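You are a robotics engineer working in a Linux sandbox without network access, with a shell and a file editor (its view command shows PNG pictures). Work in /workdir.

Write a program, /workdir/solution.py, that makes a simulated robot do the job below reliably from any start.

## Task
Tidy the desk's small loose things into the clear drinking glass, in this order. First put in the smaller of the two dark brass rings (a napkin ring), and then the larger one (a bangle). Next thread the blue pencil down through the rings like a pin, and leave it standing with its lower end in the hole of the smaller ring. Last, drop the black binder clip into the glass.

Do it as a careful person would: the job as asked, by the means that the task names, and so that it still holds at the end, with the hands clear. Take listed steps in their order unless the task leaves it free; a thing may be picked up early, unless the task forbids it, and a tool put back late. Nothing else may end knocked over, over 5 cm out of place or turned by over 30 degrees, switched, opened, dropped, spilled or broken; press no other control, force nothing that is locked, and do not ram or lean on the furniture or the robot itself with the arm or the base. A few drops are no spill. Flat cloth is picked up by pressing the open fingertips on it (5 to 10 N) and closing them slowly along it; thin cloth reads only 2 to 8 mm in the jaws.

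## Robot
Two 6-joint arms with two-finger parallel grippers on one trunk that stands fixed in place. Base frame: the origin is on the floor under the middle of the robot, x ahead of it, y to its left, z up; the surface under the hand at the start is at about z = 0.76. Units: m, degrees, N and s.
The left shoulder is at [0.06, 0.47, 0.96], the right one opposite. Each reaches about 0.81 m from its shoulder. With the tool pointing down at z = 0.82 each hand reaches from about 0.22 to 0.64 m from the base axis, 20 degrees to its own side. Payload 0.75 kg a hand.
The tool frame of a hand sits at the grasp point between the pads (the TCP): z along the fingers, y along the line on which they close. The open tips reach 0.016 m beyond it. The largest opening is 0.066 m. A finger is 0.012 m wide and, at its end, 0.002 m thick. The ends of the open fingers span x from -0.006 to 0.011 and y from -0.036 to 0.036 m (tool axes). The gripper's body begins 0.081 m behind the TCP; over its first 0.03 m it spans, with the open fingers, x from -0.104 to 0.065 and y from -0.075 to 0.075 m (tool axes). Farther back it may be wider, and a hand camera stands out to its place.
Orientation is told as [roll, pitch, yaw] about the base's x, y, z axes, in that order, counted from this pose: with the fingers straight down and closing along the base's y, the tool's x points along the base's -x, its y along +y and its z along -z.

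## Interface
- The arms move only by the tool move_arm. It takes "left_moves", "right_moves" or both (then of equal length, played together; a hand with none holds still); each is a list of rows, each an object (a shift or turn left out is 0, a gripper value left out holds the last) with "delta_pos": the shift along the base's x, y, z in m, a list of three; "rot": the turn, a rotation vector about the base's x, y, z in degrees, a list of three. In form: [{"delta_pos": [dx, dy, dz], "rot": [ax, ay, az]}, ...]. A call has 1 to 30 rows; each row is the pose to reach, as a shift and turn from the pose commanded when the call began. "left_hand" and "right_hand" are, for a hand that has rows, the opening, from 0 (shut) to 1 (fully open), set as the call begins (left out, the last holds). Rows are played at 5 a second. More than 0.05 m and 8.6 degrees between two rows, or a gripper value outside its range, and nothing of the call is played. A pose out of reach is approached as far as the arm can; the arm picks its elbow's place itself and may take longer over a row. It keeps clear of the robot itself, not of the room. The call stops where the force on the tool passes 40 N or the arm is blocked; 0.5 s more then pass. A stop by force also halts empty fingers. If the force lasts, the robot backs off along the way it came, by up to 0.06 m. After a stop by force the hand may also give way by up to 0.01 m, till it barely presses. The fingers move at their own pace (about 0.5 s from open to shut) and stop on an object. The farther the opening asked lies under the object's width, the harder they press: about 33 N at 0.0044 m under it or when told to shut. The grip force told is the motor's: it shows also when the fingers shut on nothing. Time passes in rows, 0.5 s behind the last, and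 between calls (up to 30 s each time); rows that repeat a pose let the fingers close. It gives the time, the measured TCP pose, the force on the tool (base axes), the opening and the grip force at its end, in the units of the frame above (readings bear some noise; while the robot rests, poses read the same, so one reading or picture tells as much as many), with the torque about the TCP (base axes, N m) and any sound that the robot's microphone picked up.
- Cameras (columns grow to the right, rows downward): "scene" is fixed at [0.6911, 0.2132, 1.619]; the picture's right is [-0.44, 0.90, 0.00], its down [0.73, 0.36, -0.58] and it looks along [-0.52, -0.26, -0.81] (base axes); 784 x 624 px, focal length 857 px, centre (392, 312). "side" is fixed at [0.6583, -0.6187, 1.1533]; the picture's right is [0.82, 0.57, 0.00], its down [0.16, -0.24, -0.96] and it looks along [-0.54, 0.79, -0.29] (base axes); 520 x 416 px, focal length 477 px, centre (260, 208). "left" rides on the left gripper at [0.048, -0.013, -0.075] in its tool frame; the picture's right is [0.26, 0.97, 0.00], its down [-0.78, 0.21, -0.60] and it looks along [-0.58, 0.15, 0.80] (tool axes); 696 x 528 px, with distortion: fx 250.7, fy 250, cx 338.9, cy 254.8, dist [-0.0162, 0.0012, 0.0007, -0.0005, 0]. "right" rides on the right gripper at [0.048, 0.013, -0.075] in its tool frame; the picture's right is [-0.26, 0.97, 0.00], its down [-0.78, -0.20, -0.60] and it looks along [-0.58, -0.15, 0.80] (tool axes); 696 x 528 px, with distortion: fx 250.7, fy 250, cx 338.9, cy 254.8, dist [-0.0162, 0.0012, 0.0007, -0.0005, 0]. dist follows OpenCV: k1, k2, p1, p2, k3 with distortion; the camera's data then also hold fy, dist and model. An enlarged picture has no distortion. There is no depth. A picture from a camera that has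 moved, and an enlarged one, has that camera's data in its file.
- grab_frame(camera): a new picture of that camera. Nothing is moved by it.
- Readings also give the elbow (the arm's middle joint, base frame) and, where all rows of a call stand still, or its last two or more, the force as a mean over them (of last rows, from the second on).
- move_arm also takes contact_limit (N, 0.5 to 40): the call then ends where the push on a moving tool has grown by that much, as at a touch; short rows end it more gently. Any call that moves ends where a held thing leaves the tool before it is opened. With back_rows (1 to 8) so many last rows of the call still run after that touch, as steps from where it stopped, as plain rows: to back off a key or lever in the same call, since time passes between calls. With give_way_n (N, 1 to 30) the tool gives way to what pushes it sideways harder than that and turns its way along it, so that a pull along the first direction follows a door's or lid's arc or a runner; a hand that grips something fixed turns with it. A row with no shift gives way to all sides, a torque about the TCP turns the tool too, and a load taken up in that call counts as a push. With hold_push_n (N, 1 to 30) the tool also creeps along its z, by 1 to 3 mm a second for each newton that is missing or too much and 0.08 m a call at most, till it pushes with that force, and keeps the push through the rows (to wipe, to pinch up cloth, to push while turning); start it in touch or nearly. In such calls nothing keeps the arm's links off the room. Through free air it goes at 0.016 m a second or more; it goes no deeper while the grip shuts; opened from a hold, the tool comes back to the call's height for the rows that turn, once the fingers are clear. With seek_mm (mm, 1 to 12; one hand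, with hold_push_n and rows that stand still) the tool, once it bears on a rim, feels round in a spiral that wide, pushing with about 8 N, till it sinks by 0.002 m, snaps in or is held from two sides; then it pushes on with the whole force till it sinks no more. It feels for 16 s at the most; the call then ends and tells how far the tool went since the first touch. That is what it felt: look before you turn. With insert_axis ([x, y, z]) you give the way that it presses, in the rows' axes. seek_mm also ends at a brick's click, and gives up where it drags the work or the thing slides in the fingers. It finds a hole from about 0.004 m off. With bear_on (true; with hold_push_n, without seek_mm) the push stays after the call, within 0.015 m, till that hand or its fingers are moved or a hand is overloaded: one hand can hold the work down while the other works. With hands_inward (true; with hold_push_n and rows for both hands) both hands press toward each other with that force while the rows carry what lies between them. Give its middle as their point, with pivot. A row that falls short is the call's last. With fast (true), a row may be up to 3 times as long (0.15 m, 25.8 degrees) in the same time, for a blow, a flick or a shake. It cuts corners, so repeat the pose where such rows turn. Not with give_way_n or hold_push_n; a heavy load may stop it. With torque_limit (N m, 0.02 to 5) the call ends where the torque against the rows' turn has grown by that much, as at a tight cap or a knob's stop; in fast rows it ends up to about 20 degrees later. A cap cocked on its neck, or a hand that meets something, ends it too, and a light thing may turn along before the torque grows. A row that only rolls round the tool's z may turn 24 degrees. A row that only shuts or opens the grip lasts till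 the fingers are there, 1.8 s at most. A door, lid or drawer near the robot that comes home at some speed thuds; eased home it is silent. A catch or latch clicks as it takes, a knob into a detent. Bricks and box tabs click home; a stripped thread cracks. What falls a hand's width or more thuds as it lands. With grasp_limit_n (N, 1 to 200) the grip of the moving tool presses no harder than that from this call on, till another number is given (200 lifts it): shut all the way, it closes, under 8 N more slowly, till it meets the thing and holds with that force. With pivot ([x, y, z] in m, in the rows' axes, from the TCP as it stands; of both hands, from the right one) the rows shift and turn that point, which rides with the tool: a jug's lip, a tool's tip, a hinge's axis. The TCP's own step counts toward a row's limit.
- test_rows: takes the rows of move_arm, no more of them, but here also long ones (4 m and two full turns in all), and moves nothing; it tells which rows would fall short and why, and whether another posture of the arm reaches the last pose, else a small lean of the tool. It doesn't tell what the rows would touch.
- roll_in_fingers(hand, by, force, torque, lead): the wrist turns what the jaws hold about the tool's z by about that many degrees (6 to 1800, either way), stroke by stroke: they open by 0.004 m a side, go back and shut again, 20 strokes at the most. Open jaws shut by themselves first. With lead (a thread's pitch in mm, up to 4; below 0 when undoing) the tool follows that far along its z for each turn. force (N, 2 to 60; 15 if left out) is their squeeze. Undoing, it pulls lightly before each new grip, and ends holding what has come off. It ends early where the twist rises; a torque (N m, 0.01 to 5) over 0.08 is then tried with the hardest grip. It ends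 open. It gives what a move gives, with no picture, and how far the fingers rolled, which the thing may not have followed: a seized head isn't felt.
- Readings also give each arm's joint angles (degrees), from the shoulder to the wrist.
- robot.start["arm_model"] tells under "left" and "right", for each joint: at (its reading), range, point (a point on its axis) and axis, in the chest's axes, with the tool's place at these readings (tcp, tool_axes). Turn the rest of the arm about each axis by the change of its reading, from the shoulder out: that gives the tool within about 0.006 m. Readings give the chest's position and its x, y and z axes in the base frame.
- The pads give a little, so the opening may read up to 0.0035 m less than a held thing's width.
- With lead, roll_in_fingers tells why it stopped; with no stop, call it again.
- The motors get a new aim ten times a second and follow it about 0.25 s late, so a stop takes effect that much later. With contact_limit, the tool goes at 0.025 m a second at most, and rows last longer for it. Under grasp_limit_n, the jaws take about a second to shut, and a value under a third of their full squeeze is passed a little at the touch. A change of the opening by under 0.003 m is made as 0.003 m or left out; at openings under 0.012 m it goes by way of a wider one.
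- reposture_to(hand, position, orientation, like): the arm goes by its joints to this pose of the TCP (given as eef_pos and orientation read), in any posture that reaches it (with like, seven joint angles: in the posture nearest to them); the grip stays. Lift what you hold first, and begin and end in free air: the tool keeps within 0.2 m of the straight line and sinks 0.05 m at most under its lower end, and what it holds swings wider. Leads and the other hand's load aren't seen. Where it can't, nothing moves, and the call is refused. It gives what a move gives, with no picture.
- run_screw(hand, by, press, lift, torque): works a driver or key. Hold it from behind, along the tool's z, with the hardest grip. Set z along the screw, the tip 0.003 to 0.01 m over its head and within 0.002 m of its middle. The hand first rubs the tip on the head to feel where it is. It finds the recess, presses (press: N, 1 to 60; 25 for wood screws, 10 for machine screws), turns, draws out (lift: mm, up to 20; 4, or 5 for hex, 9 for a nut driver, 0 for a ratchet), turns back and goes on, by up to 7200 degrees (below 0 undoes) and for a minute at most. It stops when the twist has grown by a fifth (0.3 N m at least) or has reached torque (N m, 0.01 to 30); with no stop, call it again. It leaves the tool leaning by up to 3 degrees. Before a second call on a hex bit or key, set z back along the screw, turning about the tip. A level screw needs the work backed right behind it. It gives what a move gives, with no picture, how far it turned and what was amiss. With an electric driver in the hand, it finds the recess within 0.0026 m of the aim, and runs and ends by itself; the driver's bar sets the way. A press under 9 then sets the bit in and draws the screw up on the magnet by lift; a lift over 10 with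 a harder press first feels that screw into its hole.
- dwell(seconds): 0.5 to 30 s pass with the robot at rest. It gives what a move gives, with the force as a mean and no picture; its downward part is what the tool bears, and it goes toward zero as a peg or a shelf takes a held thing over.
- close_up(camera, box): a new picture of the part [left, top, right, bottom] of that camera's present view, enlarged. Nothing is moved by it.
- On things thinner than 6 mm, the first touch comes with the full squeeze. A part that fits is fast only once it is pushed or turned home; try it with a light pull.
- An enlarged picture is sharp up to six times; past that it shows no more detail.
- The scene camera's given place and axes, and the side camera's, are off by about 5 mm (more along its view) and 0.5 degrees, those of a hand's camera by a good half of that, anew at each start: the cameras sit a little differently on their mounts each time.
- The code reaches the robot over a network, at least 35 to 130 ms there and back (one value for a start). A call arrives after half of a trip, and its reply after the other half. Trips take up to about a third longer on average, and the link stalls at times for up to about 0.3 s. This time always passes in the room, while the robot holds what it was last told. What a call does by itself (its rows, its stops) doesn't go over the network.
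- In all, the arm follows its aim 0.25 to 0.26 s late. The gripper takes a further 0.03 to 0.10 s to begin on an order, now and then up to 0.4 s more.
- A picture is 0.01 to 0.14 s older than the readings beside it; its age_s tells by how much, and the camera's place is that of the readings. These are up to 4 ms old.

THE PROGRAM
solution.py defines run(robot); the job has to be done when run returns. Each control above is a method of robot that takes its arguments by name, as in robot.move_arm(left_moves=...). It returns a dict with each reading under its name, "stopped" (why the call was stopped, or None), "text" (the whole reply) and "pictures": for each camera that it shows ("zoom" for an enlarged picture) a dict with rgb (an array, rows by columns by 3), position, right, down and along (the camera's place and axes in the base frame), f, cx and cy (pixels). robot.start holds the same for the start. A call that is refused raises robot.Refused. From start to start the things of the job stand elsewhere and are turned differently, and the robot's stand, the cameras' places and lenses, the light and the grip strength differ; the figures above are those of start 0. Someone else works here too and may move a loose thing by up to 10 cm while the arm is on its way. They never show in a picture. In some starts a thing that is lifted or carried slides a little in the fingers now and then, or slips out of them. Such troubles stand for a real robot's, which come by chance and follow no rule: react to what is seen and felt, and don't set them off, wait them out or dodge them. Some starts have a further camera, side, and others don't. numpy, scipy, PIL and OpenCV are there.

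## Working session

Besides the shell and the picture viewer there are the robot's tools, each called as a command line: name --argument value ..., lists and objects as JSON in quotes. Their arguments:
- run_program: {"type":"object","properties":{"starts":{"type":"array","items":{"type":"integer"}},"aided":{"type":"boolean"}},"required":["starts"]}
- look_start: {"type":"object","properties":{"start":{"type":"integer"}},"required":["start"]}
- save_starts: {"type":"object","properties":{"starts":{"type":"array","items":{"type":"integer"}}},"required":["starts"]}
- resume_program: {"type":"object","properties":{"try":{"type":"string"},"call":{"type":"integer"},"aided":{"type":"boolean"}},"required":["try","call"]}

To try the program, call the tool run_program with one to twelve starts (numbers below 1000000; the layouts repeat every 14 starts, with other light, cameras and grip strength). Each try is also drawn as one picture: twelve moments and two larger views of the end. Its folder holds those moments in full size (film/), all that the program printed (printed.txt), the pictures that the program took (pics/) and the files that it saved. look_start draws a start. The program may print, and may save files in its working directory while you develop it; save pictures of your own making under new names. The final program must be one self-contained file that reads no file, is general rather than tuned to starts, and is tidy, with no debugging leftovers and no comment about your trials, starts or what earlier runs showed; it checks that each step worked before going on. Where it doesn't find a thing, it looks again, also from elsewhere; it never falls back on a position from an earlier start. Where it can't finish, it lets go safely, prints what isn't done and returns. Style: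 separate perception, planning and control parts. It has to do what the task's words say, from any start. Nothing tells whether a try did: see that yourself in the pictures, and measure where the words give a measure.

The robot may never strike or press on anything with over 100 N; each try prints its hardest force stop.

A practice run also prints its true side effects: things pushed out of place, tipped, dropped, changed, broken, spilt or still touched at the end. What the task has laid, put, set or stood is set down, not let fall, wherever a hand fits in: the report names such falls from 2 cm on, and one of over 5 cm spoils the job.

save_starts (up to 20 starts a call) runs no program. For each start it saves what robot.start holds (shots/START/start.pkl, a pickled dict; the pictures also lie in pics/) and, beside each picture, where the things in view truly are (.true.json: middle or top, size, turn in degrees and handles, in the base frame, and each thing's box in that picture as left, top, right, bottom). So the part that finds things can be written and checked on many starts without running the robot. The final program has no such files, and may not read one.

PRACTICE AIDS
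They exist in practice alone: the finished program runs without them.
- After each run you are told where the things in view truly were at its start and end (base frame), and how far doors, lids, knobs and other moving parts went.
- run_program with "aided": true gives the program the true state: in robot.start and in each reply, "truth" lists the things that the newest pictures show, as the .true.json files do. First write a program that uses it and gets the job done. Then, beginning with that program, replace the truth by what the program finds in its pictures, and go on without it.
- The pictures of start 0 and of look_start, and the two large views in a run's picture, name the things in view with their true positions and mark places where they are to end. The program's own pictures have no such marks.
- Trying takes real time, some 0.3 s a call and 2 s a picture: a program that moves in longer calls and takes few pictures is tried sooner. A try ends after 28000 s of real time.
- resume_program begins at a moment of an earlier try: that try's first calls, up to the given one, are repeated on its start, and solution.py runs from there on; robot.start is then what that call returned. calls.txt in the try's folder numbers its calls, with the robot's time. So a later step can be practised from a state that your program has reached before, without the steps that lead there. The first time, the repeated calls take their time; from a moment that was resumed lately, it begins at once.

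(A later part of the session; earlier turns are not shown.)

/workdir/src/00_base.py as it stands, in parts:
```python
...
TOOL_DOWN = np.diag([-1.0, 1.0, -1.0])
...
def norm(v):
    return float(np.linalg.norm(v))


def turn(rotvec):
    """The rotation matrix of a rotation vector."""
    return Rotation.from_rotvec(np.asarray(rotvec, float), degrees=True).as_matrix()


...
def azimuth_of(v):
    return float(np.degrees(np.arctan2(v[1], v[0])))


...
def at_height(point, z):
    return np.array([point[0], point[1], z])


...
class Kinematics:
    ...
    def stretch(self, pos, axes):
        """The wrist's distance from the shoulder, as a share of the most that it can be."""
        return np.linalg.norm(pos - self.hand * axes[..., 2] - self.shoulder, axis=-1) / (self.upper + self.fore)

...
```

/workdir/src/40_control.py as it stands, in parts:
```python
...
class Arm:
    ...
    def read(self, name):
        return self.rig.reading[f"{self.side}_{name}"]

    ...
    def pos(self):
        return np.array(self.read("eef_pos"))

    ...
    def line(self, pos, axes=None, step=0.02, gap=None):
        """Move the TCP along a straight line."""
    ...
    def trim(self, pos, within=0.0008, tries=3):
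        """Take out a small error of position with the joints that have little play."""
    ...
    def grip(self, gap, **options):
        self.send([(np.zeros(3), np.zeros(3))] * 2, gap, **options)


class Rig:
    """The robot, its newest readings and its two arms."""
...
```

run_program --starts '[4]' --aided true

```text
start 4: the program crashed; ended at 10 s after 6 calls; force stops 0; side effects: tumbler is still touched; jewel is still touched; picture: runs/010_start4/film.png
truly, at the start (base frame, m): napkin ring middle [0.333, -0.12, 0.766], turned -119.0 degrees; tumbler middle [0.33, 0.1, 0.806], turned -90.0 degrees; brass bangle middle [0.37, -0.009, 0.766], turned -115.0 degrees; pencil middle [0.314, 0.17, 0.764], turned 174.0 degrees; binder clip middle [0.472, -0.007, 0.768], turned 180.0 degrees; letter middle [0.41, -0.345, 0.787], its own corners [[0.273, -0.268, 0.79], [0.301, -0.455, 0.77], [0.547, -0.422, 0.789], [0.518, -0.235, 0.766]], 100% lying open; stapled manual middle [0.425, -0.31, 0.763], turned -82.0 degrees; lid middle [0.575, 0.13, 0.844], turned -90.0 degrees; lid middle [0.54, 0.07, 0.799], turned -90.0 degrees; usb stick middle [0.54, -0.1, 0.764], turned -20.0 degrees; monitor middle [0.7, -0.115, 0.975], turned -88.0 degrees; vitamin bottle middle [0.575, 0.13, 0.804], turned -90.0 degrees; balm jar middle [0.54, 0.07, 0.781], turned -90.0 degrees; keyboard middle [0.445, -0.425, 0.778], turned -52.0 degrees; lid middle [0.67, 0.19, 0.879], turned -90.0 degrees; file folder middle [0.55, 0.402, 0.798], turned 58.0 degrees
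truly, at the end (base frame, m): napkin ring middle [0.333, -0.12, 0.766], turned -119.0 degrees; tumbler middle [0.329, 0.104, 0.806], turned -92.0 degrees; brass bangle middle [0.35, 0.024, 0.78], turned -119.0 degrees; pencil middle [0.314, 0.17, 0.764], turned 174.0 degrees; binder clip middle [0.472, -0.007, 0.768], turned 180.0 degrees; balm jar middle [0.54, 0.07, 0.781], turned -90.0 degrees; lid middle [0.54, 0.07, 0.799], turned -90.0 degrees; usb stick middle [0.54, -0.1, 0.764], turned -20.0 degrees; vitamin bottle middle [0.575, 0.13, 0.804], turned -90.0 degrees; lid middle [0.575, 0.13, 0.844], turned -90.0 degrees; glasses case middle [0.65, 0.07, 0.78], turned -80.0 degrees; letter middle [0.41, -0.345, 0.787], its own corners [[0.273, -0.268, 0.79], [0.301, -0.455, 0.77], [0.547, -0.422, 0.789], [0.518, -0.235, 0.766]], 100% lying open; stapled manual middle [0.425, -0.31, 0.763], turned -82.0 degrees; keyboard middle [0.445, -0.425, 0.778], turned -52.0 degrees; ink bottle middle [0.67, 0.19, 0.821], turned -90.0 degrees; lid middle [0.67, 0.19, 0.879], turned -90.0 degrees
truly, parts that move: keyboard enter key slides from 0 (shut) to 3 (open) mm: -0 at the start, -0 to -0 on the way, -0 at the end; keyboard print key slides from 0 (shut) to 3 (open) mm: -0 at the start, -0 to -0 on the way, -0 at the end
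Traceback (most recent call last):
  File "solution.py", line 21, in run
    go(p+[0,0,0.015],R)
    ~~^^^^^^^^^^^^^^^^^
  File "solution.py", line 17, in go
    A.line(p,R,**k); e=norm(A.pos-p); A.trim(p); errs.append((e,norm(A.pos-p)))
                                      ~~~~~~^^^
  File "<string>", line 99, in trim
  File "<string>", line 75, in follow
  File "<string>", line 56, in send
Refused: row 1 steps farther than a row can; nothing moved
```

```bash
cd /workdir; ls; ls src dev runs; cat src/00_base.py
```

```text
dev
mont.py
pics
runs
shots
solution.py
src
start0
tab.py
v
dev:
__pycache__
ctl0.py
kin0.py
lib0.py
plot.py

runs:
002_start4
003_start4
004_start4
005_start4
006_start4
006_start5
007_start0
008_start0
008_start4
009_start7
010_start4

src:
00_base.py
40_control.py
"""Put two brass rings, a pencil and a binder clip into a drinking glass.

The parts of this file: geometry, perception, planning, control, and the job itself.
Lengths are in metres and angles in degrees, in the robot's base frame.
"""
from dataclasses import dataclass, field, replace

import cv2
import numpy as np
from scipy import ndimage
from scipy.optimize import least_squares
from scipy.spatial.transform import Rotation

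# ======================================================================================
# Geometry
# ======================================================================================

UP = np.array([0.0, 0.0, 1.0])
TOOL_DOWN = np.diag([-1.0, 1.0, -1.0])
DESK_Z = 0.76

FULL_GAP = 0.066
TIP_Z = 0.016


def unit(v):
    v = np.asarray(v, float)
    return v / np.maximum(np.linalg.norm(v, axis=-1, keepdims=True), 1e-12)


def norm(v):
    return float(np.linalg.norm(v))


def turn(rotvec):
    """The rotation matrix of a rotation vector."""
    return Rotation.from_rotvec(np.asarray(rotvec, float), degrees=True).as_matrix()


def turn_between(first, second):
    """The rotation vector that takes one orientation to another."""
    return Rotation.from_matrix(second @ first.T).as_rotvec(degrees=True)


def heading(azimuth):
    """The level unit vector of an azimuth."""
    a = np.radians(azimuth)
    return np.stack([np.cos(a), np.sin(a), np.zeros_like(a)], axis=-1)


def azimuth_of(v):
    return float(np.degrees(np.arctan2(v[1], v[0])))


def angle_between(a, b):
    return float(np.degrees(np.arccos(np.clip(unit(a) @ unit(b), -1, 1))))


def at_height(point, z):
    return np.array([point[0], point[1], z])


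def axis_turn(axis, angle):
    """Rotation matrices about a base axis (0, 1 or 2), for one angle or an array of them."""
    a = np.radians(np.asarray(angle, float))
    i, j = (axis + 1) % 3, (axis + 2) % 3
    m = np.zeros(a.shape + (3, 3))
    m[..., axis, axis] = 1
    m[..., i, i] = m[..., j, j] = np.cos(a)
    m[..., j, i] = np.sin(a)
    m[..., i, j] = -np.sin(a)
    return m


class Kinematics:
    """One arm: waist, shoulder, elbow, forearm roll, wrist pitch and wrist roll."""

    JOINTS = [0, 1, 3, 4, 5, 6]
    FLANGE = np.array([[0.0, 0.0, 1.0], [0.0, 1.0, 0.0], [-1.0, 0.0, 0.0]])

    def __init__(self, model, chest):
        points = np.array(model["point"])
        shoulder, elbow, wrist = points[1], points[3], points[5]
        self.shoulder = shoulder + np.round(chest, 3)
        self.upper = norm(elbow - shoulder)
        self.fore = norm(wrist - elbow)
        self.hand = norm(np.array(model["tcp"]) - wrist)
        self.crank = angle_between(elbow - shoulder, UP) - model["at"][1]
        spin = np.sign(model["axis"][0][2])
        self.signs = np.array([spin, 1, 1, spin, 1, spin])
        self.limits = np.array(model["range"])[self.JOINTS]

    def from_reading(self, angles):
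        return np.array(angles)[self.JOINTS] * self.signs

    def chain(self, q):
        """Elbow, wrist, TCP and tool axes for joint angles."""
        q = np.asarray(q, float)
        waist = axis_turn(2, q[..., 0])
        elbow = self.shoulder + self.upper * (waist @ axis_turn(1, q[..., 1] + self.crank))[..., 2]
        fore = waist @ axis_turn(1, q[..., 1] + q[..., 2] - 90)
        wrist = elbow + self.fore * fore[..., 0]
        axes = fore @ axis_turn(0, q[..., 3]) @ axis_turn(1, q[..., 4]) @ axis_turn(0, q[..., 5]) @ self.FLANGE
        return elbow, wrist, wrist + self.hand * axes[..., 2], axes

    def pose(self, q):
        return self.chain(q)[2:]

    def stretch(self, pos, axes):
        """The wrist's distance from the shoulder, as a share of the most that it can be."""
        return np.linalg.norm(pos - self.hand * axes[..., 2] - self.shoulder, axis=-1) / (self.upper + self.fore)

    def joints(self, pos, axes):
        """Joint angles for a pose, with the elbow up and the wrist bent down; the arm is straight if out of reach."""
        w = pos - self.hand * axes[..., 2] - self.shoulder
        d = np.clip(np.linalg.norm(w, axis=-1), 0.05, 0.9995 * (self.upper + self.fore))
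        lift = np.degrees(np.arccos((self.upper ** 2 + d ** 2 - self.fore ** 2) / (2 * self.upper * d)))
        inner = np.degrees(np.arccos((self.upper ** 2 + self.fore ** 2 - d ** 2) / (2 * self.upper * self.fore)))
        waist = np.degrees(np.arctan2(w[..., 1], w[..., 0]))
        shoulder = np.degrees(np.arctan2(np.hypot(w[..., 0], w[..., 1]), w[..., 2])) - lift - self.crank
        elbow = 180 - inner + self.crank
        fore = axis_turn(2, waist) @ axis_turn(1, shoulder + elbow - 90)
        m = np.swapaxes(fore, -1, -2) @ axes @ self.FLANGE.T
        wrist = np.degrees([np.arctan2(m[..., 1, 0], -m[..., 2, 0]), np.arccos(np.clip(m[..., 0, 0], -1, 1)),
                            np.arctan2(m[..., 0, 1], m[..., 0, 2])])
        return np.stack([waist, shoulder, elbow, *wrist], axis=-1)

    def jacobian(self, q):
        """Shift of the TCP and turn of the tool per degree of each joint."""
        pos, axes = self.pose(q)
        moved, turned = self.pose(q + 0.01 * np.eye(6))
        spins = Rotation.from_matrix(turned @ axes.T).as_rotvec(degrees=True)
        return (moved - pos).T / 0.01, spins.T / 0.01
```

```bash
cd /workdir; cat src/40_control.py; echo -----; cat solution.py | tail -150
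```

```text
# ======================================================================================
# Control
# ======================================================================================


class Blocked(Exception):
    """A move ended against something."""


class Arm:
    """Moves one arm, and makes up for the play that friction leaves in its joints."""

    PLAY = np.array([0.11, 1.0, 0.3, 0.11, 0.11, 0.12])
    ROWS_PER_CALL = 28

    def __init__(self, rig, side):
        self.rig, self.side = rig, side
        start = rig.reading
        self.kin = Kinematics(start["arm_model"][side], start["chest position"])
        self.forget_command()

    def forget_command(self):
        self.command = self.q
        self.slack = np.zeros(6)

    def read(self, name):
        return self.rig.reading[f"{self.side}_{name}"]

    @property
    def q(self):
        return self.kin.from_reading(self.read("joint angles"))

    @property
    def pos(self):
        return np.array(self.read("eef_pos"))

    @property
    def axes(self):
        return Rotation.from_euler("xyz", self.read("orientation"), degrees=True).as_matrix() @ TOOL_DOWN

    @property
    def gap(self):
        return self.read("finger_gap")

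    def play(self, q):
        """Half the width of each joint's dead band; the shoulder's grows with its load."""
        reach = norm((self.kin.chain(q)[1] - self.kin.shoulder)[:2])
        return self.PLAY + np.array([0, 0.9 * max(reach - 0.35, 0), 0, 0, 0, 0])

    def send(self, rows, gap=None, **options):
        options[f"{self.side}_moves"] = [{"delta_pos": [float(x) for x in shift], "rot": [float(x) for x in spin]}
                                         for shift, spin in rows]
        if gap is not None:
            options[f"{self.side}_hand"] = float(np.clip(gap / FULL_GAP, 0, 1))
        self.rig.reading = self.rig.robot.move_arm(**options)
        if self.rig.reading["stopped"]:
            self.forget_command()
            raise Blocked(self.rig.reading["stopped"])

    def follow(self, path, gap=None):
        """Go through a list of joint angles; a joint that reverses is first taken across its dead band."""
        for first in range(0, len(path), self.ROWS_PER_CALL):
            before = self.q
            play = self.play(before)
            droop = self.command - before - self.slack * play
            from_pos, from_axes = self.kin.pose(self.command)
            rows = []
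            for q in path[first:first + self.ROWS_PER_CALL]:
                self.slack = np.clip(self.slack + (q - before) / 0.1, -1, 1)
                self.command = q + droop + self.slack * play
                pos, axes = self.kin.pose(self.command)
                rows.append((pos - from_pos, turn_between(from_axes, axes)))
                before = q
            self.send(rows, gap)

    def line(self, pos, axes=None, step=0.02, gap=None):
        """Move the TCP along a straight line."""
        q = self.q
        from_pos, from_axes = self.kin.pose(q)
        shift = pos - self.pos
        spin = np.zeros(3) if axes is None else turn_between(self.axes, axes)
        count = int(max(norm(shift) / step, norm(spin) / 5)) + 1
        share = np.linspace(0, 1, count + 1)[1:, None]
        self.follow(self.kin.joints(from_pos + share * shift, turn(share * spin) @ from_axes), gap)

    def trim(self, pos, within=0.0008, tries=3):
        """Take out a small error of position with the joints that have little play."""
        for _ in range(tries):
            error = pos - self.pos
            if norm(error) < within:
                return
            q = self.q
            shift, spin = self.kin.jacobian(q)
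            with_shoulder = norm(error) > 0.005
            reluctance = np.diag([0.1, 0.1 if with_shoulder else 10, 0.1, 0.2, 0.1, 0.1])
            system = np.vstack([1000 * shift, (2.0 if with_shoulder else 0.3) * spin, reluctance])
            change = np.linalg.lstsq(system, np.r_[1000 * error, np.zeros(9)], rcond=None)[0]
            self.follow([q + change])

    def grip(self, gap, **options):
        self.send([(np.zeros(3), np.zeros(3))] * 2, gap, **options)


class Rig:
    """The robot, its newest readings and its two arms."""

    def __init__(self, robot):
        self.robot = robot
        self.reading = robot.start
        self.arms = {side: Arm(self, side) for side in ("left", "right")}

-----
exec(open('/workdir/src/00_base.py').read()); exec(open('/workdir/src/40_control.py').read())
np.set_printoptions(precision=4,suppress=True,linewidth=200)
def thing(r,n):
    for t in r['truth']:
        if t['name']==n: return t
def run(robot):
    rig=Rig(robot); L,Rr=rig.arms.values()
    g=np.array(thing(robot.start,'tumbler')['centre'])
    A,B=(L,Rr) if g[1]>0.02 else (Rr,L)
    B.line(np.array([0.25,0.35*np.sign(B.pos[1]),1.05]),TOOL_DOWN)
    name='brass bangle'
    b=np.array(thing(robot.start,name)['centre'])
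    def look():
        r=robot.grab_frame(camera=A.side); t=thing(r,name); gl=thing(r,'tumbler'); return t,gl
    errs=[]
    def go(p,R=None,**k):
        A.line(p,R,**k); e=norm(A.pos-p); A.trim(p); errs.append((e,norm(A.pos-p)))
    R=turn([0,22,0])@TOOL_DOWN
    A.line(at_height(b,0.92),R,gap=0.02)
    p=at_height(b,0.766)-R[:,2]*0.011
    go(p+[0,0,0.015],R)
    for i in range(14):
        z0=A.pos[2]; A.line(at_height(p,z0-0.002))
        if z0-A.pos[2]<0.0006 and A.pos[2]<0.783: break
    A.grip(0.05); print('gap',A.gap,A.pos)
    A.line(A.pos+[0,0,0.02],step=0.005)
    A.line(at_height(b,0.92))
    for k in range(9):
        R=turn([0,0,k*3.5])@turn([0,-6,0])@TOOL_DOWN
        go(at_height(g,0.89),R)
        t,gl=look(); off=np.array(t['centre'])-A.pos; g=np.array(gl['centre'])
        for h in (0.018,0.01,0.004):
            go(at_height(g,0.852+h)-off)
        t,gl=look(); s=f"{k} held {t['centre']} {t['tilt']} {t['yaw']}"
        A.grip(0.025)
        t,gl=look(); print(s,'->',t['centre'],t['tilt'],t['yaw'],'glass',gl['centre'],gl['yaw'])
        go(np.array(t['centre'])-off)
        A.grip(0.05)
        A.line(A.pos+[0,0,0.03],step=0.005)
    e=np.array(errs)*1000; print(np.percentile(e,[50,80,95,100],axis=0).T)
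```

View /workdir/start0/pics/000_scene.png

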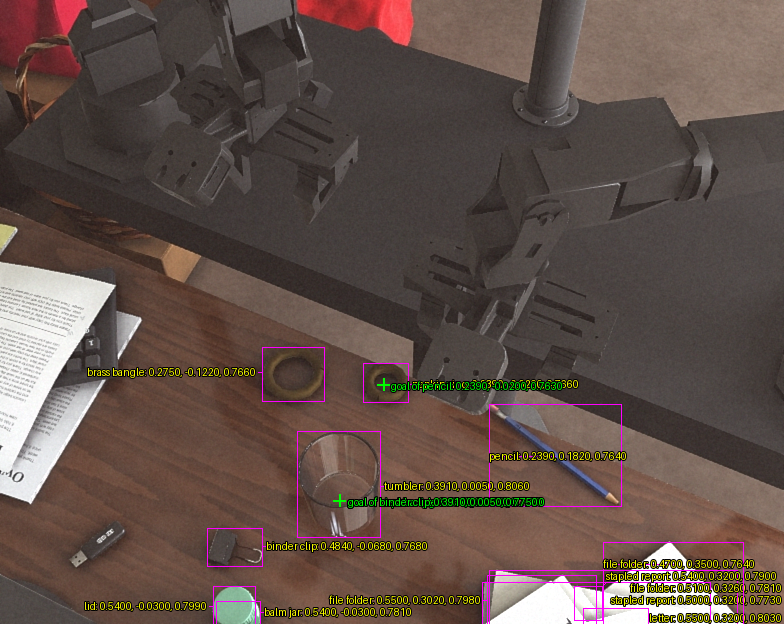

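```bash
cd /workdir; cat tab.py; python3 tab.py | head -80; cat shots/0/pics/*scene*.true.json | head -c 2500
```

```text
import json,pickle,sys,glob
for s in range(20):
    d=pickle.load(open(f'shots/{s}/start.pkl','rb'))
    T={}
    for f in glob.glob(f'shots/{s}/pics/*.true.json'):
        for t in json.load(open(f))['things']:
            T[(t['name'],tuple(t['centre']))]=t
    print('==',s,list(d['pictures']),d['left_eef_pos'],d['right_eef_pos'],d['chest position'], d['pictures']['scene']['position'], d['pictures']['scene']['f'], d['pictures']['left']['f'])
    for n in ['napkin ring','brass bangle','tumbler','pencil','binder clip']:
        for k,t in T.items():
            if k[0]==n: print('   ',n,t['centre'],t['size'],t['yaw'],t['tilt'],t['foot_top_z'])
    print('    others',sorted(set(k[0] for k in T)))
== 0 ['scene', 'right', 'left', 'side'] [0.33, 0.1289, 1.0371] [0.2721, -0.1002, 1.0729] [-0.0001, -0.0001, 0.9599] [0.6911 0.2132 1.619 ] 857.2 250.7
    napkin ring [0.239, -0.02, 0.766] [0.057, 0.057, 0.017] 6.0 0 [0.758, 0.774]
    brass bangle [0.275, -0.122, 0.766] [0.077, 0.077, 0.017] 121.0 0 [0.758, 0.774]
    tumbler [0.391, 0.005, 0.806] [0.08, 0.078, 0.092] 66.0 0 [0.76, 0.852]
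    pencil [0.239, 0.182, 0.764] [0.172, 0.008, 0.008] 73.0 0 [0.76, 0.768]
    binder clip [0.484, -0.068, 0.768] [0.032, 0.053, 0.017] 14.0 0 [0.76, 0.777]
    others ['balm jar', 'binder clip', 'brass bangle', 'file folder', 'letter', 'lid', 'napkin ring', 'pencil', 'stapled report', 'tumbler', 'vitamin bottle']
== 1 ['scene', 'right', 'left', 'side'] [0.3684, 0.1987, 1.0385] [0.3187, -0.1543, 1.0387] [-0.0001, -0.0001, 0.9598] [ 0.6492 -0.3658  1.5249] 743.6 250.7
    napkin ring [0.239, -0.064, 0.766] [0.057, 0.057, 0.017] 177.0 0 [0.758, 0.774]
    brass bangle [0.459, 0.037, 0.766] [0.077, 0.077, 0.017] 16.0 0 [0.758, 0.774]
    tumbler [0.328, 0.035, 0.806] [0.08, 0.078, 0.092] 72.0 0 [0.76, 0.852]
    pencil [0.374, 0.234, 0.764] [0.172, 0.008, 0.008] -179.0 0 [0.76, 0.768]
    binder clip [0.418, -0.116, 0.768] [0.032, 0.053, 0.017] 176.0 0 [0.76, 0.777]
    others ['balm jar', 'binder clip', 'brass bangle', 'file folder', 'letter', 'lid', 'monitor', 'napkin ring', 'pencil', 'stapled manual', 'stapled report', 'tumbler', 'usb stick', 'vitamin bottle']
== 2 ['scene', 'right', 'left', 'side'] [0.3263, 0.1377, 1.0369] [0.3134, -0.1653, 1.1056] [-0.0, -0.0, 0.9601] [0.6646 0.3478 1.5308] 724.5 250.7
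    napkin ring [0.265, 0.001, 0.766] [0.057, 0.057, 0.017] 59.0 0 [0.758, 0.774]
    brass bangle [0.271, -0.223, 0.766] [0.077, 0.077, 0.017] -155.0 0 [0.758, 0.774]
    tumbler [0.418, 0.05, 0.806] [0.08, 0.078, 0.092] 180.0 0 [0.76, 0.852]
    pencil [0.404, 0.125, 0.764] [0.172, 0.008, 0.008] 177.0 0 [0.76, 0.768]
    binder clip [0.52, -0.136, 0.768] [0.032, 0.053, 0.017] -154.0 0 [0.76, 0.777]
    others ['balm jar', 'binder clip', 'brass bangle', 'file folder', 'letter', 'lid', 'napkin ring', 'pencil', 'stapled report', 'tumbler', 'vitamin bottle']
== 3 ['scene', 'right', 'left', 'side'] [0.3129, 0.1666, 1.0698] [0.322, -0.1488, 1.0613] [0.0002, 0.0001, 0.9598] [-0.0723  0.4336  1.5566] 857.2 250.7
    napkin ring [0.337, -0.112, 0.766] [0.057, 0.057, 0.017] -177.0 0 [0.758, 0.774]
    brass bangle [0.422, -0.054, 0.766] [0.077, 0.077, 0.017] -98.0 0 [0.758, 0.774]
    tumbler [0.396, 0.072, 0.806] [0.08, 0.078, 0.092] 77.0 0 [0.76, 0.852]
    pencil [0.272, 0.172, 0.764] [0.172, 0.008, 0.008] -104.0 0 [0.76, 0.768]
    binder clip [0.53, 0.008, 0.768] [0.032, 0.053, 0.017] -166.0 0 [0.76, 0.777]
    others ['balm jar', 'binder clip', 'brass bangle', 'file folder', 'keyboard', 'letter', 'lid', 'monitor', 'napkin ring', 'pencil', 'stapled manual', 'tumbler', 'usb stick', 'vitamin bottle']
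== 4 ['scene', 'right', 'left', 'side'] [0.3133, 0.1657, 1.0596] [0.3213, -0.1485, 1.0382] [-0.0002, -0.0002, 0.9601] [0.6403 0.3373 1.5273] 827.8 250.7
    napkin ring [0.333, -0.12, 0.766] [0.057, 0.057, 0.017] -119.0 0 [0.758, 0.774]
    brass bangle [0.37, -0.009, 0.766] [0.077, 0.077, 0.017] -115.0 0 [0.758, 0.774]
    tumbler [0.33, 0.1, 0.806] [0.08, 0.078, 0.092] -90.0 0 [0.76, 0.852]
    pencil [0.314, 0.17, 0.764] [0.172, 0.008, 0.008] 174.0 0 [0.76, 0.768]
    binder clip [0.472, -0.007, 0.768] [0.032, 0.053, 0.017] 180.0 0 [0.76, 0.777]
    others ['balm jar', 'binder clip', 'brass bangle', 'file folder', 'keyboard', 'letter', 'lid', 'monitor', 'napkin ring', 'pencil', 'stapled manual', 'tumbler', 'usb stick', 'vitamin bottle']
== 5 ['scene', 'right', 'left', 'side'] [0.2727, 0.0983, 1.0883] [0.3567, -0.218, 1.0386] [-0.0, 0.0, 0.9599] [0.4583 0.8831 1.6235] 857.2 250.7
    napkin ring [0.394, -0.091, 0.766] [0.057, 0.057, 0.017] -115.0 0 [0.758, 0.774]
    brass bangle [0.506, -0.208, 0.766] [0.077, 0.077, 0.017] 36.0 0 [0.758, 0.774]
    tumbler [0.43, 0.0, 0.806] [0.08, 0.078, 0.092] -90.0 0 [0.76, 0.852]
    pencil [0.392, 0.098, 0.764] [0.172, 0.008, 0.008] -30.0 0 [0.76, 0.768]
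    binder clip [0.512, -0.068, 0.768] [0.032, 0.053, 0.017] 87.0 0 [0.76, 0.777]
    others ['balm jar', 'binder clip', 'brass bangle', 'keyboard', 'letter', 'lid', 'monitor', 'napkin ring', 'pencil', 'stapled manual', 'tumbler', 'usb stick']
== 6 ['scene', 'right', 'left', 'side'] [0.336, 0.1104, 1.0374] [0.2672, -0.1131, 1.076] [-0.0001, -0.0001, 0.9599] [0.7357 0.0538 1.6584] 768.7 250.7
    napkin ring [0.244, -0.13, 0.766] [0.057, 0.057, 0.017] -100.0 0 [0.758, 0.774]
    brass bangle [0.447, -0.111, 0.766] [0.077, 0.077, 0.017] -78.0 0 [0.758, 0.774]
    tumbler [0.329, 0.085, 0.806] [0.08, 0.078, 0.092] -99.0 0 [0.76, 0.852]
    pencil [0.247, 0.237, 0.764] [0.172, 0.008, 0.008] -82.0 0 [0.76, 0.768]
    binder clip [0.405, 0.052, 0.768] [0.032, 0.053, 0.017] 3.0 0 [0.76, 0.777]
    others ['balm jar', 'binder clip', 'brass bangle', 'glasses case', 'ink bottle', 'letter', 'lid', 'monitor', 'napkin ring', 'pencil', 'stapled manual', 'tumbler', 'usb stick', 'vitamin bottle']
== 7 ['scene', 'right', 'left', 'side'] [0.345, 0.0796, 1.037] [0.3042, -0.1819, 1.113] [0.0002, 0.0, 0.9599] [ 0.6685 -0.5997  1.4822] 754.3 250.7
    napkin ring [0.383, -0.157, 0.766] [0.057, 0.057, 0.017] -100.0 0 [0.758, 0.774]
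    brass bangle [0.516, -0.162, 0.766] [0.077, 0.077, 0.017] 43.0 0 [0.758, 0.774]
    tumbler [0.368, -0.033, 0.806] [0.08, 0.078, 0.092] 45.0 0 [0.76, 0.852]
    pencil [0.536, 0.057, 0.764] [0.172, 0.008, 0.008] 154.0 0 [0.76, 0.768]
    binder clip [0.617, -0.15, 0.768] [0.032, 0.053, 0.017] -51.0 0 [0.76, 0.777]
    others ['balm jar', 'binder clip', 'brass bangle', 'file folder', 'letter', 'lid', 'napkin ring', 'pencil', 'stapled report', 'tumbler', 'vitamin bottle']
== 8 ['scene', 'right', 'left', 'side'] [0.2753, 0.092, 1.1015] [0.3136, -0.1634, 1.0613] [0.0001, -0.0, 0.96] [0.634  0.2862 1.5927] 857.2 250.7
    napkin ring [0.24, -0.051, 0.766] [0.057, 0.057, 0.017] 170.0 0 [0.758, 0.774]
    brass bangle [0.372, -0.116, 0.766] [0.077, 0.077, 0.017] -123.0 0 [0.758, 0.774]
    tumbler [0.453, 0.099, 0.806] [0.08, 0.078, 0.092] 178.0 0 [0.76, 0.852]
    pencil [0.249, 0.13, 0.764] [0.172, 0.008, 0.008] 95.0 0 [0.76, 0.768]
    binder clip [0.442, 0.0, 0.768] [0.032, 0.053, 0.017] 26.0 0 [0.76, 0.777]
    others ['balm jar', 'binder clip', 'brass bangle', 'keyboard', 'letter', 'lid', 'monitor', 'monitor power key', 'napkin ring', 'pencil', 'stapled manual', 'tumbler', 'usb stick', 'vitamin bottle']
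== 9 ['scene', 'right', 'left', 'side'] [0.3239, 0.1434, 1.0375] [0.2652, -0.1173, 1.0745] [-0.0001, -0.0002, 0.9599] [0.636  0.3509 1.5831] 704.9 250.7
    napkin ring [0.384, -0.01, 0.766] [0.057, 0.057, 0.017] 152.0 0 [0.758, 0.774]
    brass bangle [0.329, -0.12, 0.766] [0.077, 0.077, 0.017] -69.0 0 [0.758, 0.774]
    tumbler [0.268, 0.086, 0.806] [0.08, 0.078, 0.092] 3.0 0 [0.76, 0.852]
    pencil [0.393, 0.192, 0.764] [0.172, 0.008, 0.008] 176.0 0 [0.76, 0.768]
    binder clip [0.465, -0.085, 0.768] [0.032, 0.053, 0.017] -78.0 0 [0.76, 0.777]
    others ['balm jar', 'binder clip', 'brass bangle', 'file folder', 'ink bottle', 'letter', 'lid', 'napkin ring', 'pencil', 'stapled manual', 'stapled report', 'tumbler', 'usb stick', 'vitamin bottle']
== 10 ['scene', 'right', 'left', 'side'] [0.3635, 0.2066, 1.038] [0.2741, -0.0953, 1.071] [-0.0001, -0.0001, 0.9599] [-0.1676  0.4849  1.4195] 819.6 250.7
    napkin ring [0.27, 0.041, 0.766] [0.057, 0.057, 0.017] 87.0 0 [0.758, 0.774]
    brass bangle [0.378, -0.142, 0.766] [0.077, 0.077, 0.017] -175.0 0 [0.758, 0.774]
    tumbler [0.428, 0.074, 0.806] [0.08, 0.078, 0.092] -12.0 0 [0.76, 0.852]
    pencil [0.352, 0.185, 0.764] [0.172, 0.008, 0.008] -12.0 0 [0.76, 0.768]
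    binder clip [0.454, -0.025, 0.768] [0.032, 0.053, 0.017] -23.0 0 [0.76, 0.777]
    others ['balm jar', 'binder clip', 'brass bangle', 'file folder', 'ink bottle', 'letter', 'lid', 'napkin ring', 'pencil', 'stapled report', 'tumbler', 'vitamin bottle']
== 11 ['scene', 'right', 'left', 'side'] [0.3105, 0.1711, 1.1125] [0.3705, -0.1947, 1.038] [0.0, -0.0002, 0.96] [-0.048  -0.3854  1.6071] 857.2 250.7
    napkin ring [0.244, -0.046, 0.766] [0.057, 0.057, 0.017] 95.0 0 [0.758, 0.774]
    brass bangle [0.439, -0.131, 0.766] [0.077, 0.077, 0.017] 87.0 0 [0.758, 0.774]
{"time_s": 0.0, "things": [{"name": "napkin ring", "centre": [0.239, -0.02, 0.766], "size": [0.057, 0.057, 0.017], "yaw": 6.0, "tilt": 0, "foot_top_z": [0.758, 0.774], "box": [363, 363, 408, 402]}, {"name": "tumbler", "centre": [0.391, 0.005, 0.806], "size": [0.08, 0.078, 0.092], "yaw": 66.0, "tilt": 0, "foot_top_z": [0.76, 0.852], "box": [297, 431, 380, 537]}, {"name": "brass bangle", "centre": [0.275, -0.122, 0.766], "size": [0.077, 0.077, 0.017], "yaw": 121.0, "tilt": 0, "foot_top_z": [0.758, 0.774], "box": [262, 347, 324, 401]}, {"name": "pencil", "centre": [0.239, 0.182, 0.764], "size": [0.172, 0.008, 0.008], "yaw": 73.0, "tilt": 0, "foot_top_z": [0.76, 0.768], "box": [489, 404, 621, 506]}, {"name": "binder clip", "centre": [0.484, -0.068, 0.768], "size": [0.032, 0.053, 0.017], "yaw": 14.0, "tilt": 0, "foot_top_z": [0.76, 0.777], "box": [207, 528, 262, 566]}, {"name": "lid", "centre": [0.575, 0.03, 0.844], "size": [0.044, 0.044, 0.014], "yaw": -90.0, "tilt": 0, "foot_top_z": [0.837, 0.851]}, {"name": "lid", "centre": [0.54, -0.03, 0.799], "size": [0.038, 0.038, 0.014], "yaw": -90.0, "tilt": 0, "foot_top_z": [0.792, 0.806], "box": [213, 586, 255, 624]}, {"name": "vitamin bottle", "centre": [0.575, 0.03, 0.804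], "size": [0.048, 0.048, 0.088], "yaw": -90.0, "tilt": 0, "foot_top_z": [0.76, 0.848]}, {"name": "balm jar", "centre": [0.54, -0.03, 0.781], "size": [0.04, 0.04, 0.043], "yaw": -90.0, "tilt": 0, "foot_top_z": [0.76, 0.803], "box": [216, 601, 260, 624]}, {"name": "stapled report", "centre": [0.5, 0.32, 0.773], "size": [0.216, 0.279, 0.008], "yaw": -70.0, "tilt": 0, "foot_top_z": [0.769, 0.777], "box": [482, 582, 710, 624]}, {"name": "file folder", "centre": [0.55, 0.302, 0.798], "size": [0.298, 0.232, 0.009], "yaw": 58.0, "tilt": 0, "foot_top_z": [0.794, 0.803], "box": [487, 575, 596, 624]}, {"name": "file folder", "centre": [0.51, 0.326, 0.781], "size": [0.298, 0.232, 0.009], "yaw": 14.0, "tilt": 0, "foot_top_z": [0.777, 0.786], "box": [489, 570, 737, 624]}, {"name": "lid", "centre": [0.67, 0.09, 0.879], "size": [0.049, 0.049, 0.014], "yaw": -90.0, "tilt": 0, "foot_top_z": [0.872, 0.886]}, {"name": "letter", "centre": [0.55, 0.32, 0.803], "corners": [[0.726, 0.327, 0.803], [0.587, 0.492, 0.803], [0.374, 0.313, 0.803], [0.512, 0.148, 0.803]], "top_z": 0.804, "own_corners": [[0.374, 0.313, 0.803], [0.512, 0.148, 0.803], [0.726, 0.327, 0.803], [0.587, 0.492, 0.803]], "lies_open": 1.0, "box": [583, 608, 648, 624]}, {"name": "stapled report", "centre":
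```

```bash
cd /workdir; cat > dev/lp.py <<'E'
import numpy as np
from scipy.optimize import linprog
from scipy.spatial.transform import Rotation as Ro
def depth(tilt,ph,gph,a0=0.0361,k=0.055,free=True,N=14):
    a=np.radians(ph+30*np.arange(12)); P=0.03*np.c_[np.cos(a),np.sin(a),0*a]
    P=Ro.from_euler('x',tilt,degrees=True).apply(P)
    b=np.radians(gph+360/N*np.arange(N)); n=np.c_[np.cos(b),np.sin(b)]
    # n.(p+c)+0.006 <= a0 + k*(pz+cz)
    A=[];B=[]
    for p in P:
        for m in n:
            A.append([m[0],m[1],-k]); B.append(a0-0.006+k*p[2]-m@p[:2])
    r=linprog([0,0,1],A,B,bounds=[(None,None),(None,None) if free else (0,0),(None,None)])
    return -r.x[2]*1000,r.x[1]*1000
np.set_printoptions(precision=0,suppress=True,linewidth=200)
for tilt in (0,15,20,25,30,35,45,55):
    print('tilt',tilt)
    for ph in (0,7.5,15,22.5):
        d=np.array([depth(tilt,ph,g) for g in np.arange(0,360/14,360/14/8)])
        e=np.array([depth(tilt,ph,g,free=False)[0] for g in np.arange(0,360/14,360/14/8)])
        print('  ph',ph,d[:,0],d[:,1],e)
E
python3 dev/lp.py
```

```text
tilt 0
  ph 0 [2. 2. 2. 2. 2. 2. 2. 2.] [ 0.  0. -0. -0. -0.  0. -0. -0.] [2. 2. 2. 2. 2. 2. 2. 2.]
  ph 7.5 [2. 2. 2. 2. 2. 2. 2. 2.] [ 0. -0. -0. -0. -0.  0. -0. -0.] [2. 2. 2. 2. 2. 2. 2. 2.]
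  ph 15 [2. 2. 2. 2. 2. 2. 2. 2.] [-0.  0. -0.  0. -0.  0.  0. -0.] [2. 2. 2. 2. 2. 2. 2. 2.]
  ph 22.5 [2. 2. 2. 2. 2. 2. 2. 2.] [ 0. -0.  0. -0.  0. -0.  0.  0.] [2. 2. 2. 2. 2. 2. 2. 2.]
tilt 15
  ph 0 [ 2.  3.  5. 10. 14. 10.  5.  3.] [1. 0. 0. 0. 0. 0. 1. 0.] [ 2.  3.  4.  7. 10.  7.  4.  3.]
  ph 7.5 [ 6.  3.  2.  3.  5.  9. 13.  9.] [ 0.  0.  0. -0.  1.  1.  0.  0.] [ 4.  2.  2.  3.  5.  8. 10.  8.]
  ph 15 [13.  8.  5.  3.  3.  3.  5.  8.] [ 0. -0.  0.  0.  0.  1.  1.  1.] [10.  8.  5.  2.  1.  2.  5.  8.]
  ph 22.5 [ 6.  9. 13.  9.  5.  3.  2.  3.] [ 1.  1.  0.  1.  1. -0.  1.  0.] [ 4.  8. 10.  8.  5.  3.  2.  2.]
tilt 20
  ph 0 [ 2.  3.  5. 10. 15. 10.  5.  3.] [ 2. -0. -0.  0.  0.  0.  1. -0.] [ 2.  3.  5.  9. 13.  9.  5.  3.]
  ph 7.5 [ 6.  4.  2.  3.  5.  9. 15. 11.] [ 1.  0.  0. -0.  2.  1.  0.  1.] [ 5.  2.  2.  3.  5.  9. 13.  9.]
  ph 15 [15. 10.  6.  4.  4.  4.  6. 10.] [0. 0. 0. 0. 1. 1. 1. 1.] [12.  9.  5.  2.  1.  2.  5.  9.]
  ph 22.5 [ 6. 11. 15.  9.  5.  3.  2.  4.] [ 1.  1.  0. -0.  2. -0.  1.  0.] [ 5.  9. 13.  9.  5.  3.  2.  2.]
tilt 25
  ph 0 [ 2.  3.  5. 10. 15. 10.  5.  3.] [ 2. -1. -1. -0. -0. -0.  2. -1.] [ 2.  3.  5. 10. 15. 10.  5.  3.]
  ph 7.5 [ 6.  4.  3.  3.  6. 10. 16. 11.] [ 1.  0. -0. -0. -0.  2.  0.  0.] [ 6.  3.  3.  3.  6. 10. 15. 10.]
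  ph 15 [17. 12.  8.  6.  5.  6.  8. 12.] [0. 1. 1. 1. 1. 1. 1. 1.] [14.  9.  5.  3.  2.  3.  5.  9.]
  ph 22.5 [ 6. 11. 16. 10.  6.  3.  3.  4.] [ 1.  0.  0. -0.  2. -0.  2.  0.] [ 6. 10. 15. 10.  6.  3.  3.  3.]
tilt 30
  ph 0 [ 2.  3.  5. 10. 15. 10.  5.  3.] [ 3. -1. -1. -1. -0. -1.  3. -1.] [ 2.  3.  5. 10. 15. 10.  5.  3.]
  ph 7.5 [ 6.  4.  3.  4.  6. 11. 16. 11.] [ 2. -0. -0. -0. -0.  2.  0. -0.] [ 6.  4.  3.  4.  6. 11. 16. 11.]
  ph 15 [17. 14. 10.  7.  6.  7. 10. 14.] [1. 1. 1. 1. 1. 1. 1. 1.] [16. 10.  6.  3.  3.  3.  6. 10.]
  ph 22.5 [ 6. 11. 16. 11.  6.  4.  3.  4.] [ 2. -0. -0. -0.  2. -0.  2. -0.] [ 6. 11. 16. 11.  6.  4.  3.  4.]
tilt 35
  ph 0 [ 2.  3.  5. 10. 15. 10.  5.  3.] [ 4. -2. -2. -2. -0. -2.  3. -2.] [ 2.  3.  5. 10. 15. 10.  5.  3.]
  ph 7.5 [ 6.  4.  3.  4.  7. 11. 16. 11.] [ 3. -0. -0. -0. -0.  2.  0. -1.] [ 6.  4.  3.  4.  7. 11. 16. 11.]
  ph 15 [16. 15. 11.  8.  8.  8. 11. 15.] [1. 1. 1. 1. 1. 1. 1. 1.] [16. 11.  7.  4.  3.  4.  7. 11.]
  ph 22.5 [ 6. 11. 16. 11.  7.  4.  3.  4.] [ 3. -1. -0. -0.  2. -0.  3. -0.] [ 6. 11. 16. 11.  7.  4.  3.  4.]
tilt 45
  ph 0 [ 2.  3.  5. 10. 15. 10.  5.  3.] [ 6. -3. -3. -2. -0. -2.  3. -3.] [ 2.  3.  5. 10. 15. 10.  5.  3.]
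  ph 7.5 [ 6.  5.  4.  6.  9. 14. 16. 10.] [ 4. -1. -1. -1. -0.  1.  1. -2.] [ 6.  5.  4.  6.  9. 14. 16. 10.]
  ph 15 [15. 16. 13. 11. 11. 11. 13. 16.] [3. 0. 1. 1. 1. 1. 2. 0.] [15. 14.  9.  7.  6.  7.  9. 14.]
  ph 22.5 [ 6. 10. 16. 14.  9.  6.  4.  5.] [ 4. -2. -1. -0.  3. -1.  4. -1.] [ 6. 10. 16. 14.  9.  6.  4.  5.]
tilt 55
  ph 0 [ 2.  3.  5. 10. 15. 10.  5.  3.] [ 7. -5. -3. -2. -0. -2.  3. -5.] [ 2.  3.  5. 10. 15. 10.  5.  3.]
  ph 7.5 [ 6.  5.  5.  7. 11. 16. 14. 10.] [ 5. -2. -2. -1. -1.  1.  1. -3.] [ 6.  5.  5.  7. 11. 16. 14. 10.]
  ph 15 [14. 15. 15. 14. 16. 14. 15. 15.] [ 4. -1.  0.  1.  2.  1.  3. -1.] [14. 15. 13. 10.  9. 10. 13. 15.]
  ph 22.5 [ 6. 10. 14. 16. 11.  7.  5.  5.] [ 5. -3. -1. -0.  2. -1.  5. -2.] [ 6. 10. 14. 16. 11.  7.  5.  5.]
```

```bash
cd /workdir; python3 - <<'E'
s=open('src/40_control.py').read()
s=s.replace("""            if norm(error) < within:
                return
""","""            if not within < norm(error) < 0.02:
                return
""")
open('src/40_control.py','w').write(s)
E
cat > solution.py <<'E'
exec(open('/workdir/src/00_base.py').read()); exec(open('/workdir/src/40_control.py').read())
np.set_printoptions(precision=4,suppress=True,linewidth=200)
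def thing(r,n):
    for t in r['truth']:
        if t['name']==n: return t
def tool(az,lean,flip=False):
    # tool points toward azimuth az by lean
    return turn([0,0,az])@turn([0,-lean,0])@(turn([0,0,180]) if flip else np.eye(3))@TOOL_DOWN
def run(robot):
    rig=Rig(robot); L,Rr=rig.arms.values()
    g=np.array(thing(robot.start,'tumbler')['centre'])
    A,B=(Rr,L)
    B.line(np.array([0.25,0.35*np.sign(B.pos[1]),1.05]),TOOL_DOWN)
    name='brass bangle'
    t=thing(robot.start,name); b=np.array(t['centre'])
    def look():
        r=robot.grab_frame(camera=A.side); t=thing(r,name); gl=thing(r,'tumbler'); return t,gl
    errs=[]
    def go(p,R=None,**k):
        assert A.kin.stretch(p,A.axes if R is None else R)<0.985
        A.line(p,R,**k); e=norm(A.pos-p); A.trim(p); errs.append((e,norm(A.pos-p)))
    az=azimuth_of(b-A.kin.shoulder)
    az=t['yaw']+15+30*round((az-t['yaw']-15)/30)
    R=tool(az,0)
    A.line(at_height(b,0.92),R,gap=0.02)
    p=at_height(b,0.766)-R[:,2]*0.011
    go(p+[0,0,0.015],R)
    for i in range(14):
        z0=A.pos[2]; A.line(at_height(p,z0-0.002))
        if z0-A.pos[2]<0.0006 and A.pos[2]<0.783: break
    A.grip(0.05); print('gap',A.gap,A.pos)
    A.line(A.pos+[0,0,0.02],step=0.005)
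    A.line(at_height(b,0.92))
    az=azimuth_of(g-A.kin.shoulder)
    for k in range(9):
        R=tool(az-14+k*3.5,30)
        go(at_height(g,0.90),R)
        t,gl=look(); off=np.array(t['centre'])-A.pos; g=np.array(gl['centre'])
        for h in (0.022,0.012,0.005):
            go(at_height(g,0.852+h)-off)
        t,gl=look(); s=f"{k} held {t['centre']} {t['tilt']} {t['yaw']}"
        A.grip(0.025)
        t,gl=look(); print(s,'->',t['centre'],t['tilt'],t['yaw'],'glass',gl['centre'],gl['yaw'])
        c=np.array(t['centre'])
        go(c-off-R[:,2]*0.01)
        go(c-off)
        A.grip(0.05)
        A.line(A.pos+[0,0,0.03],step=0.005)
    e=np.array(errs)*1000; print(np.percentile(e,[50,80,95,100],axis=0).T)
E
```

```text
(no output)
```

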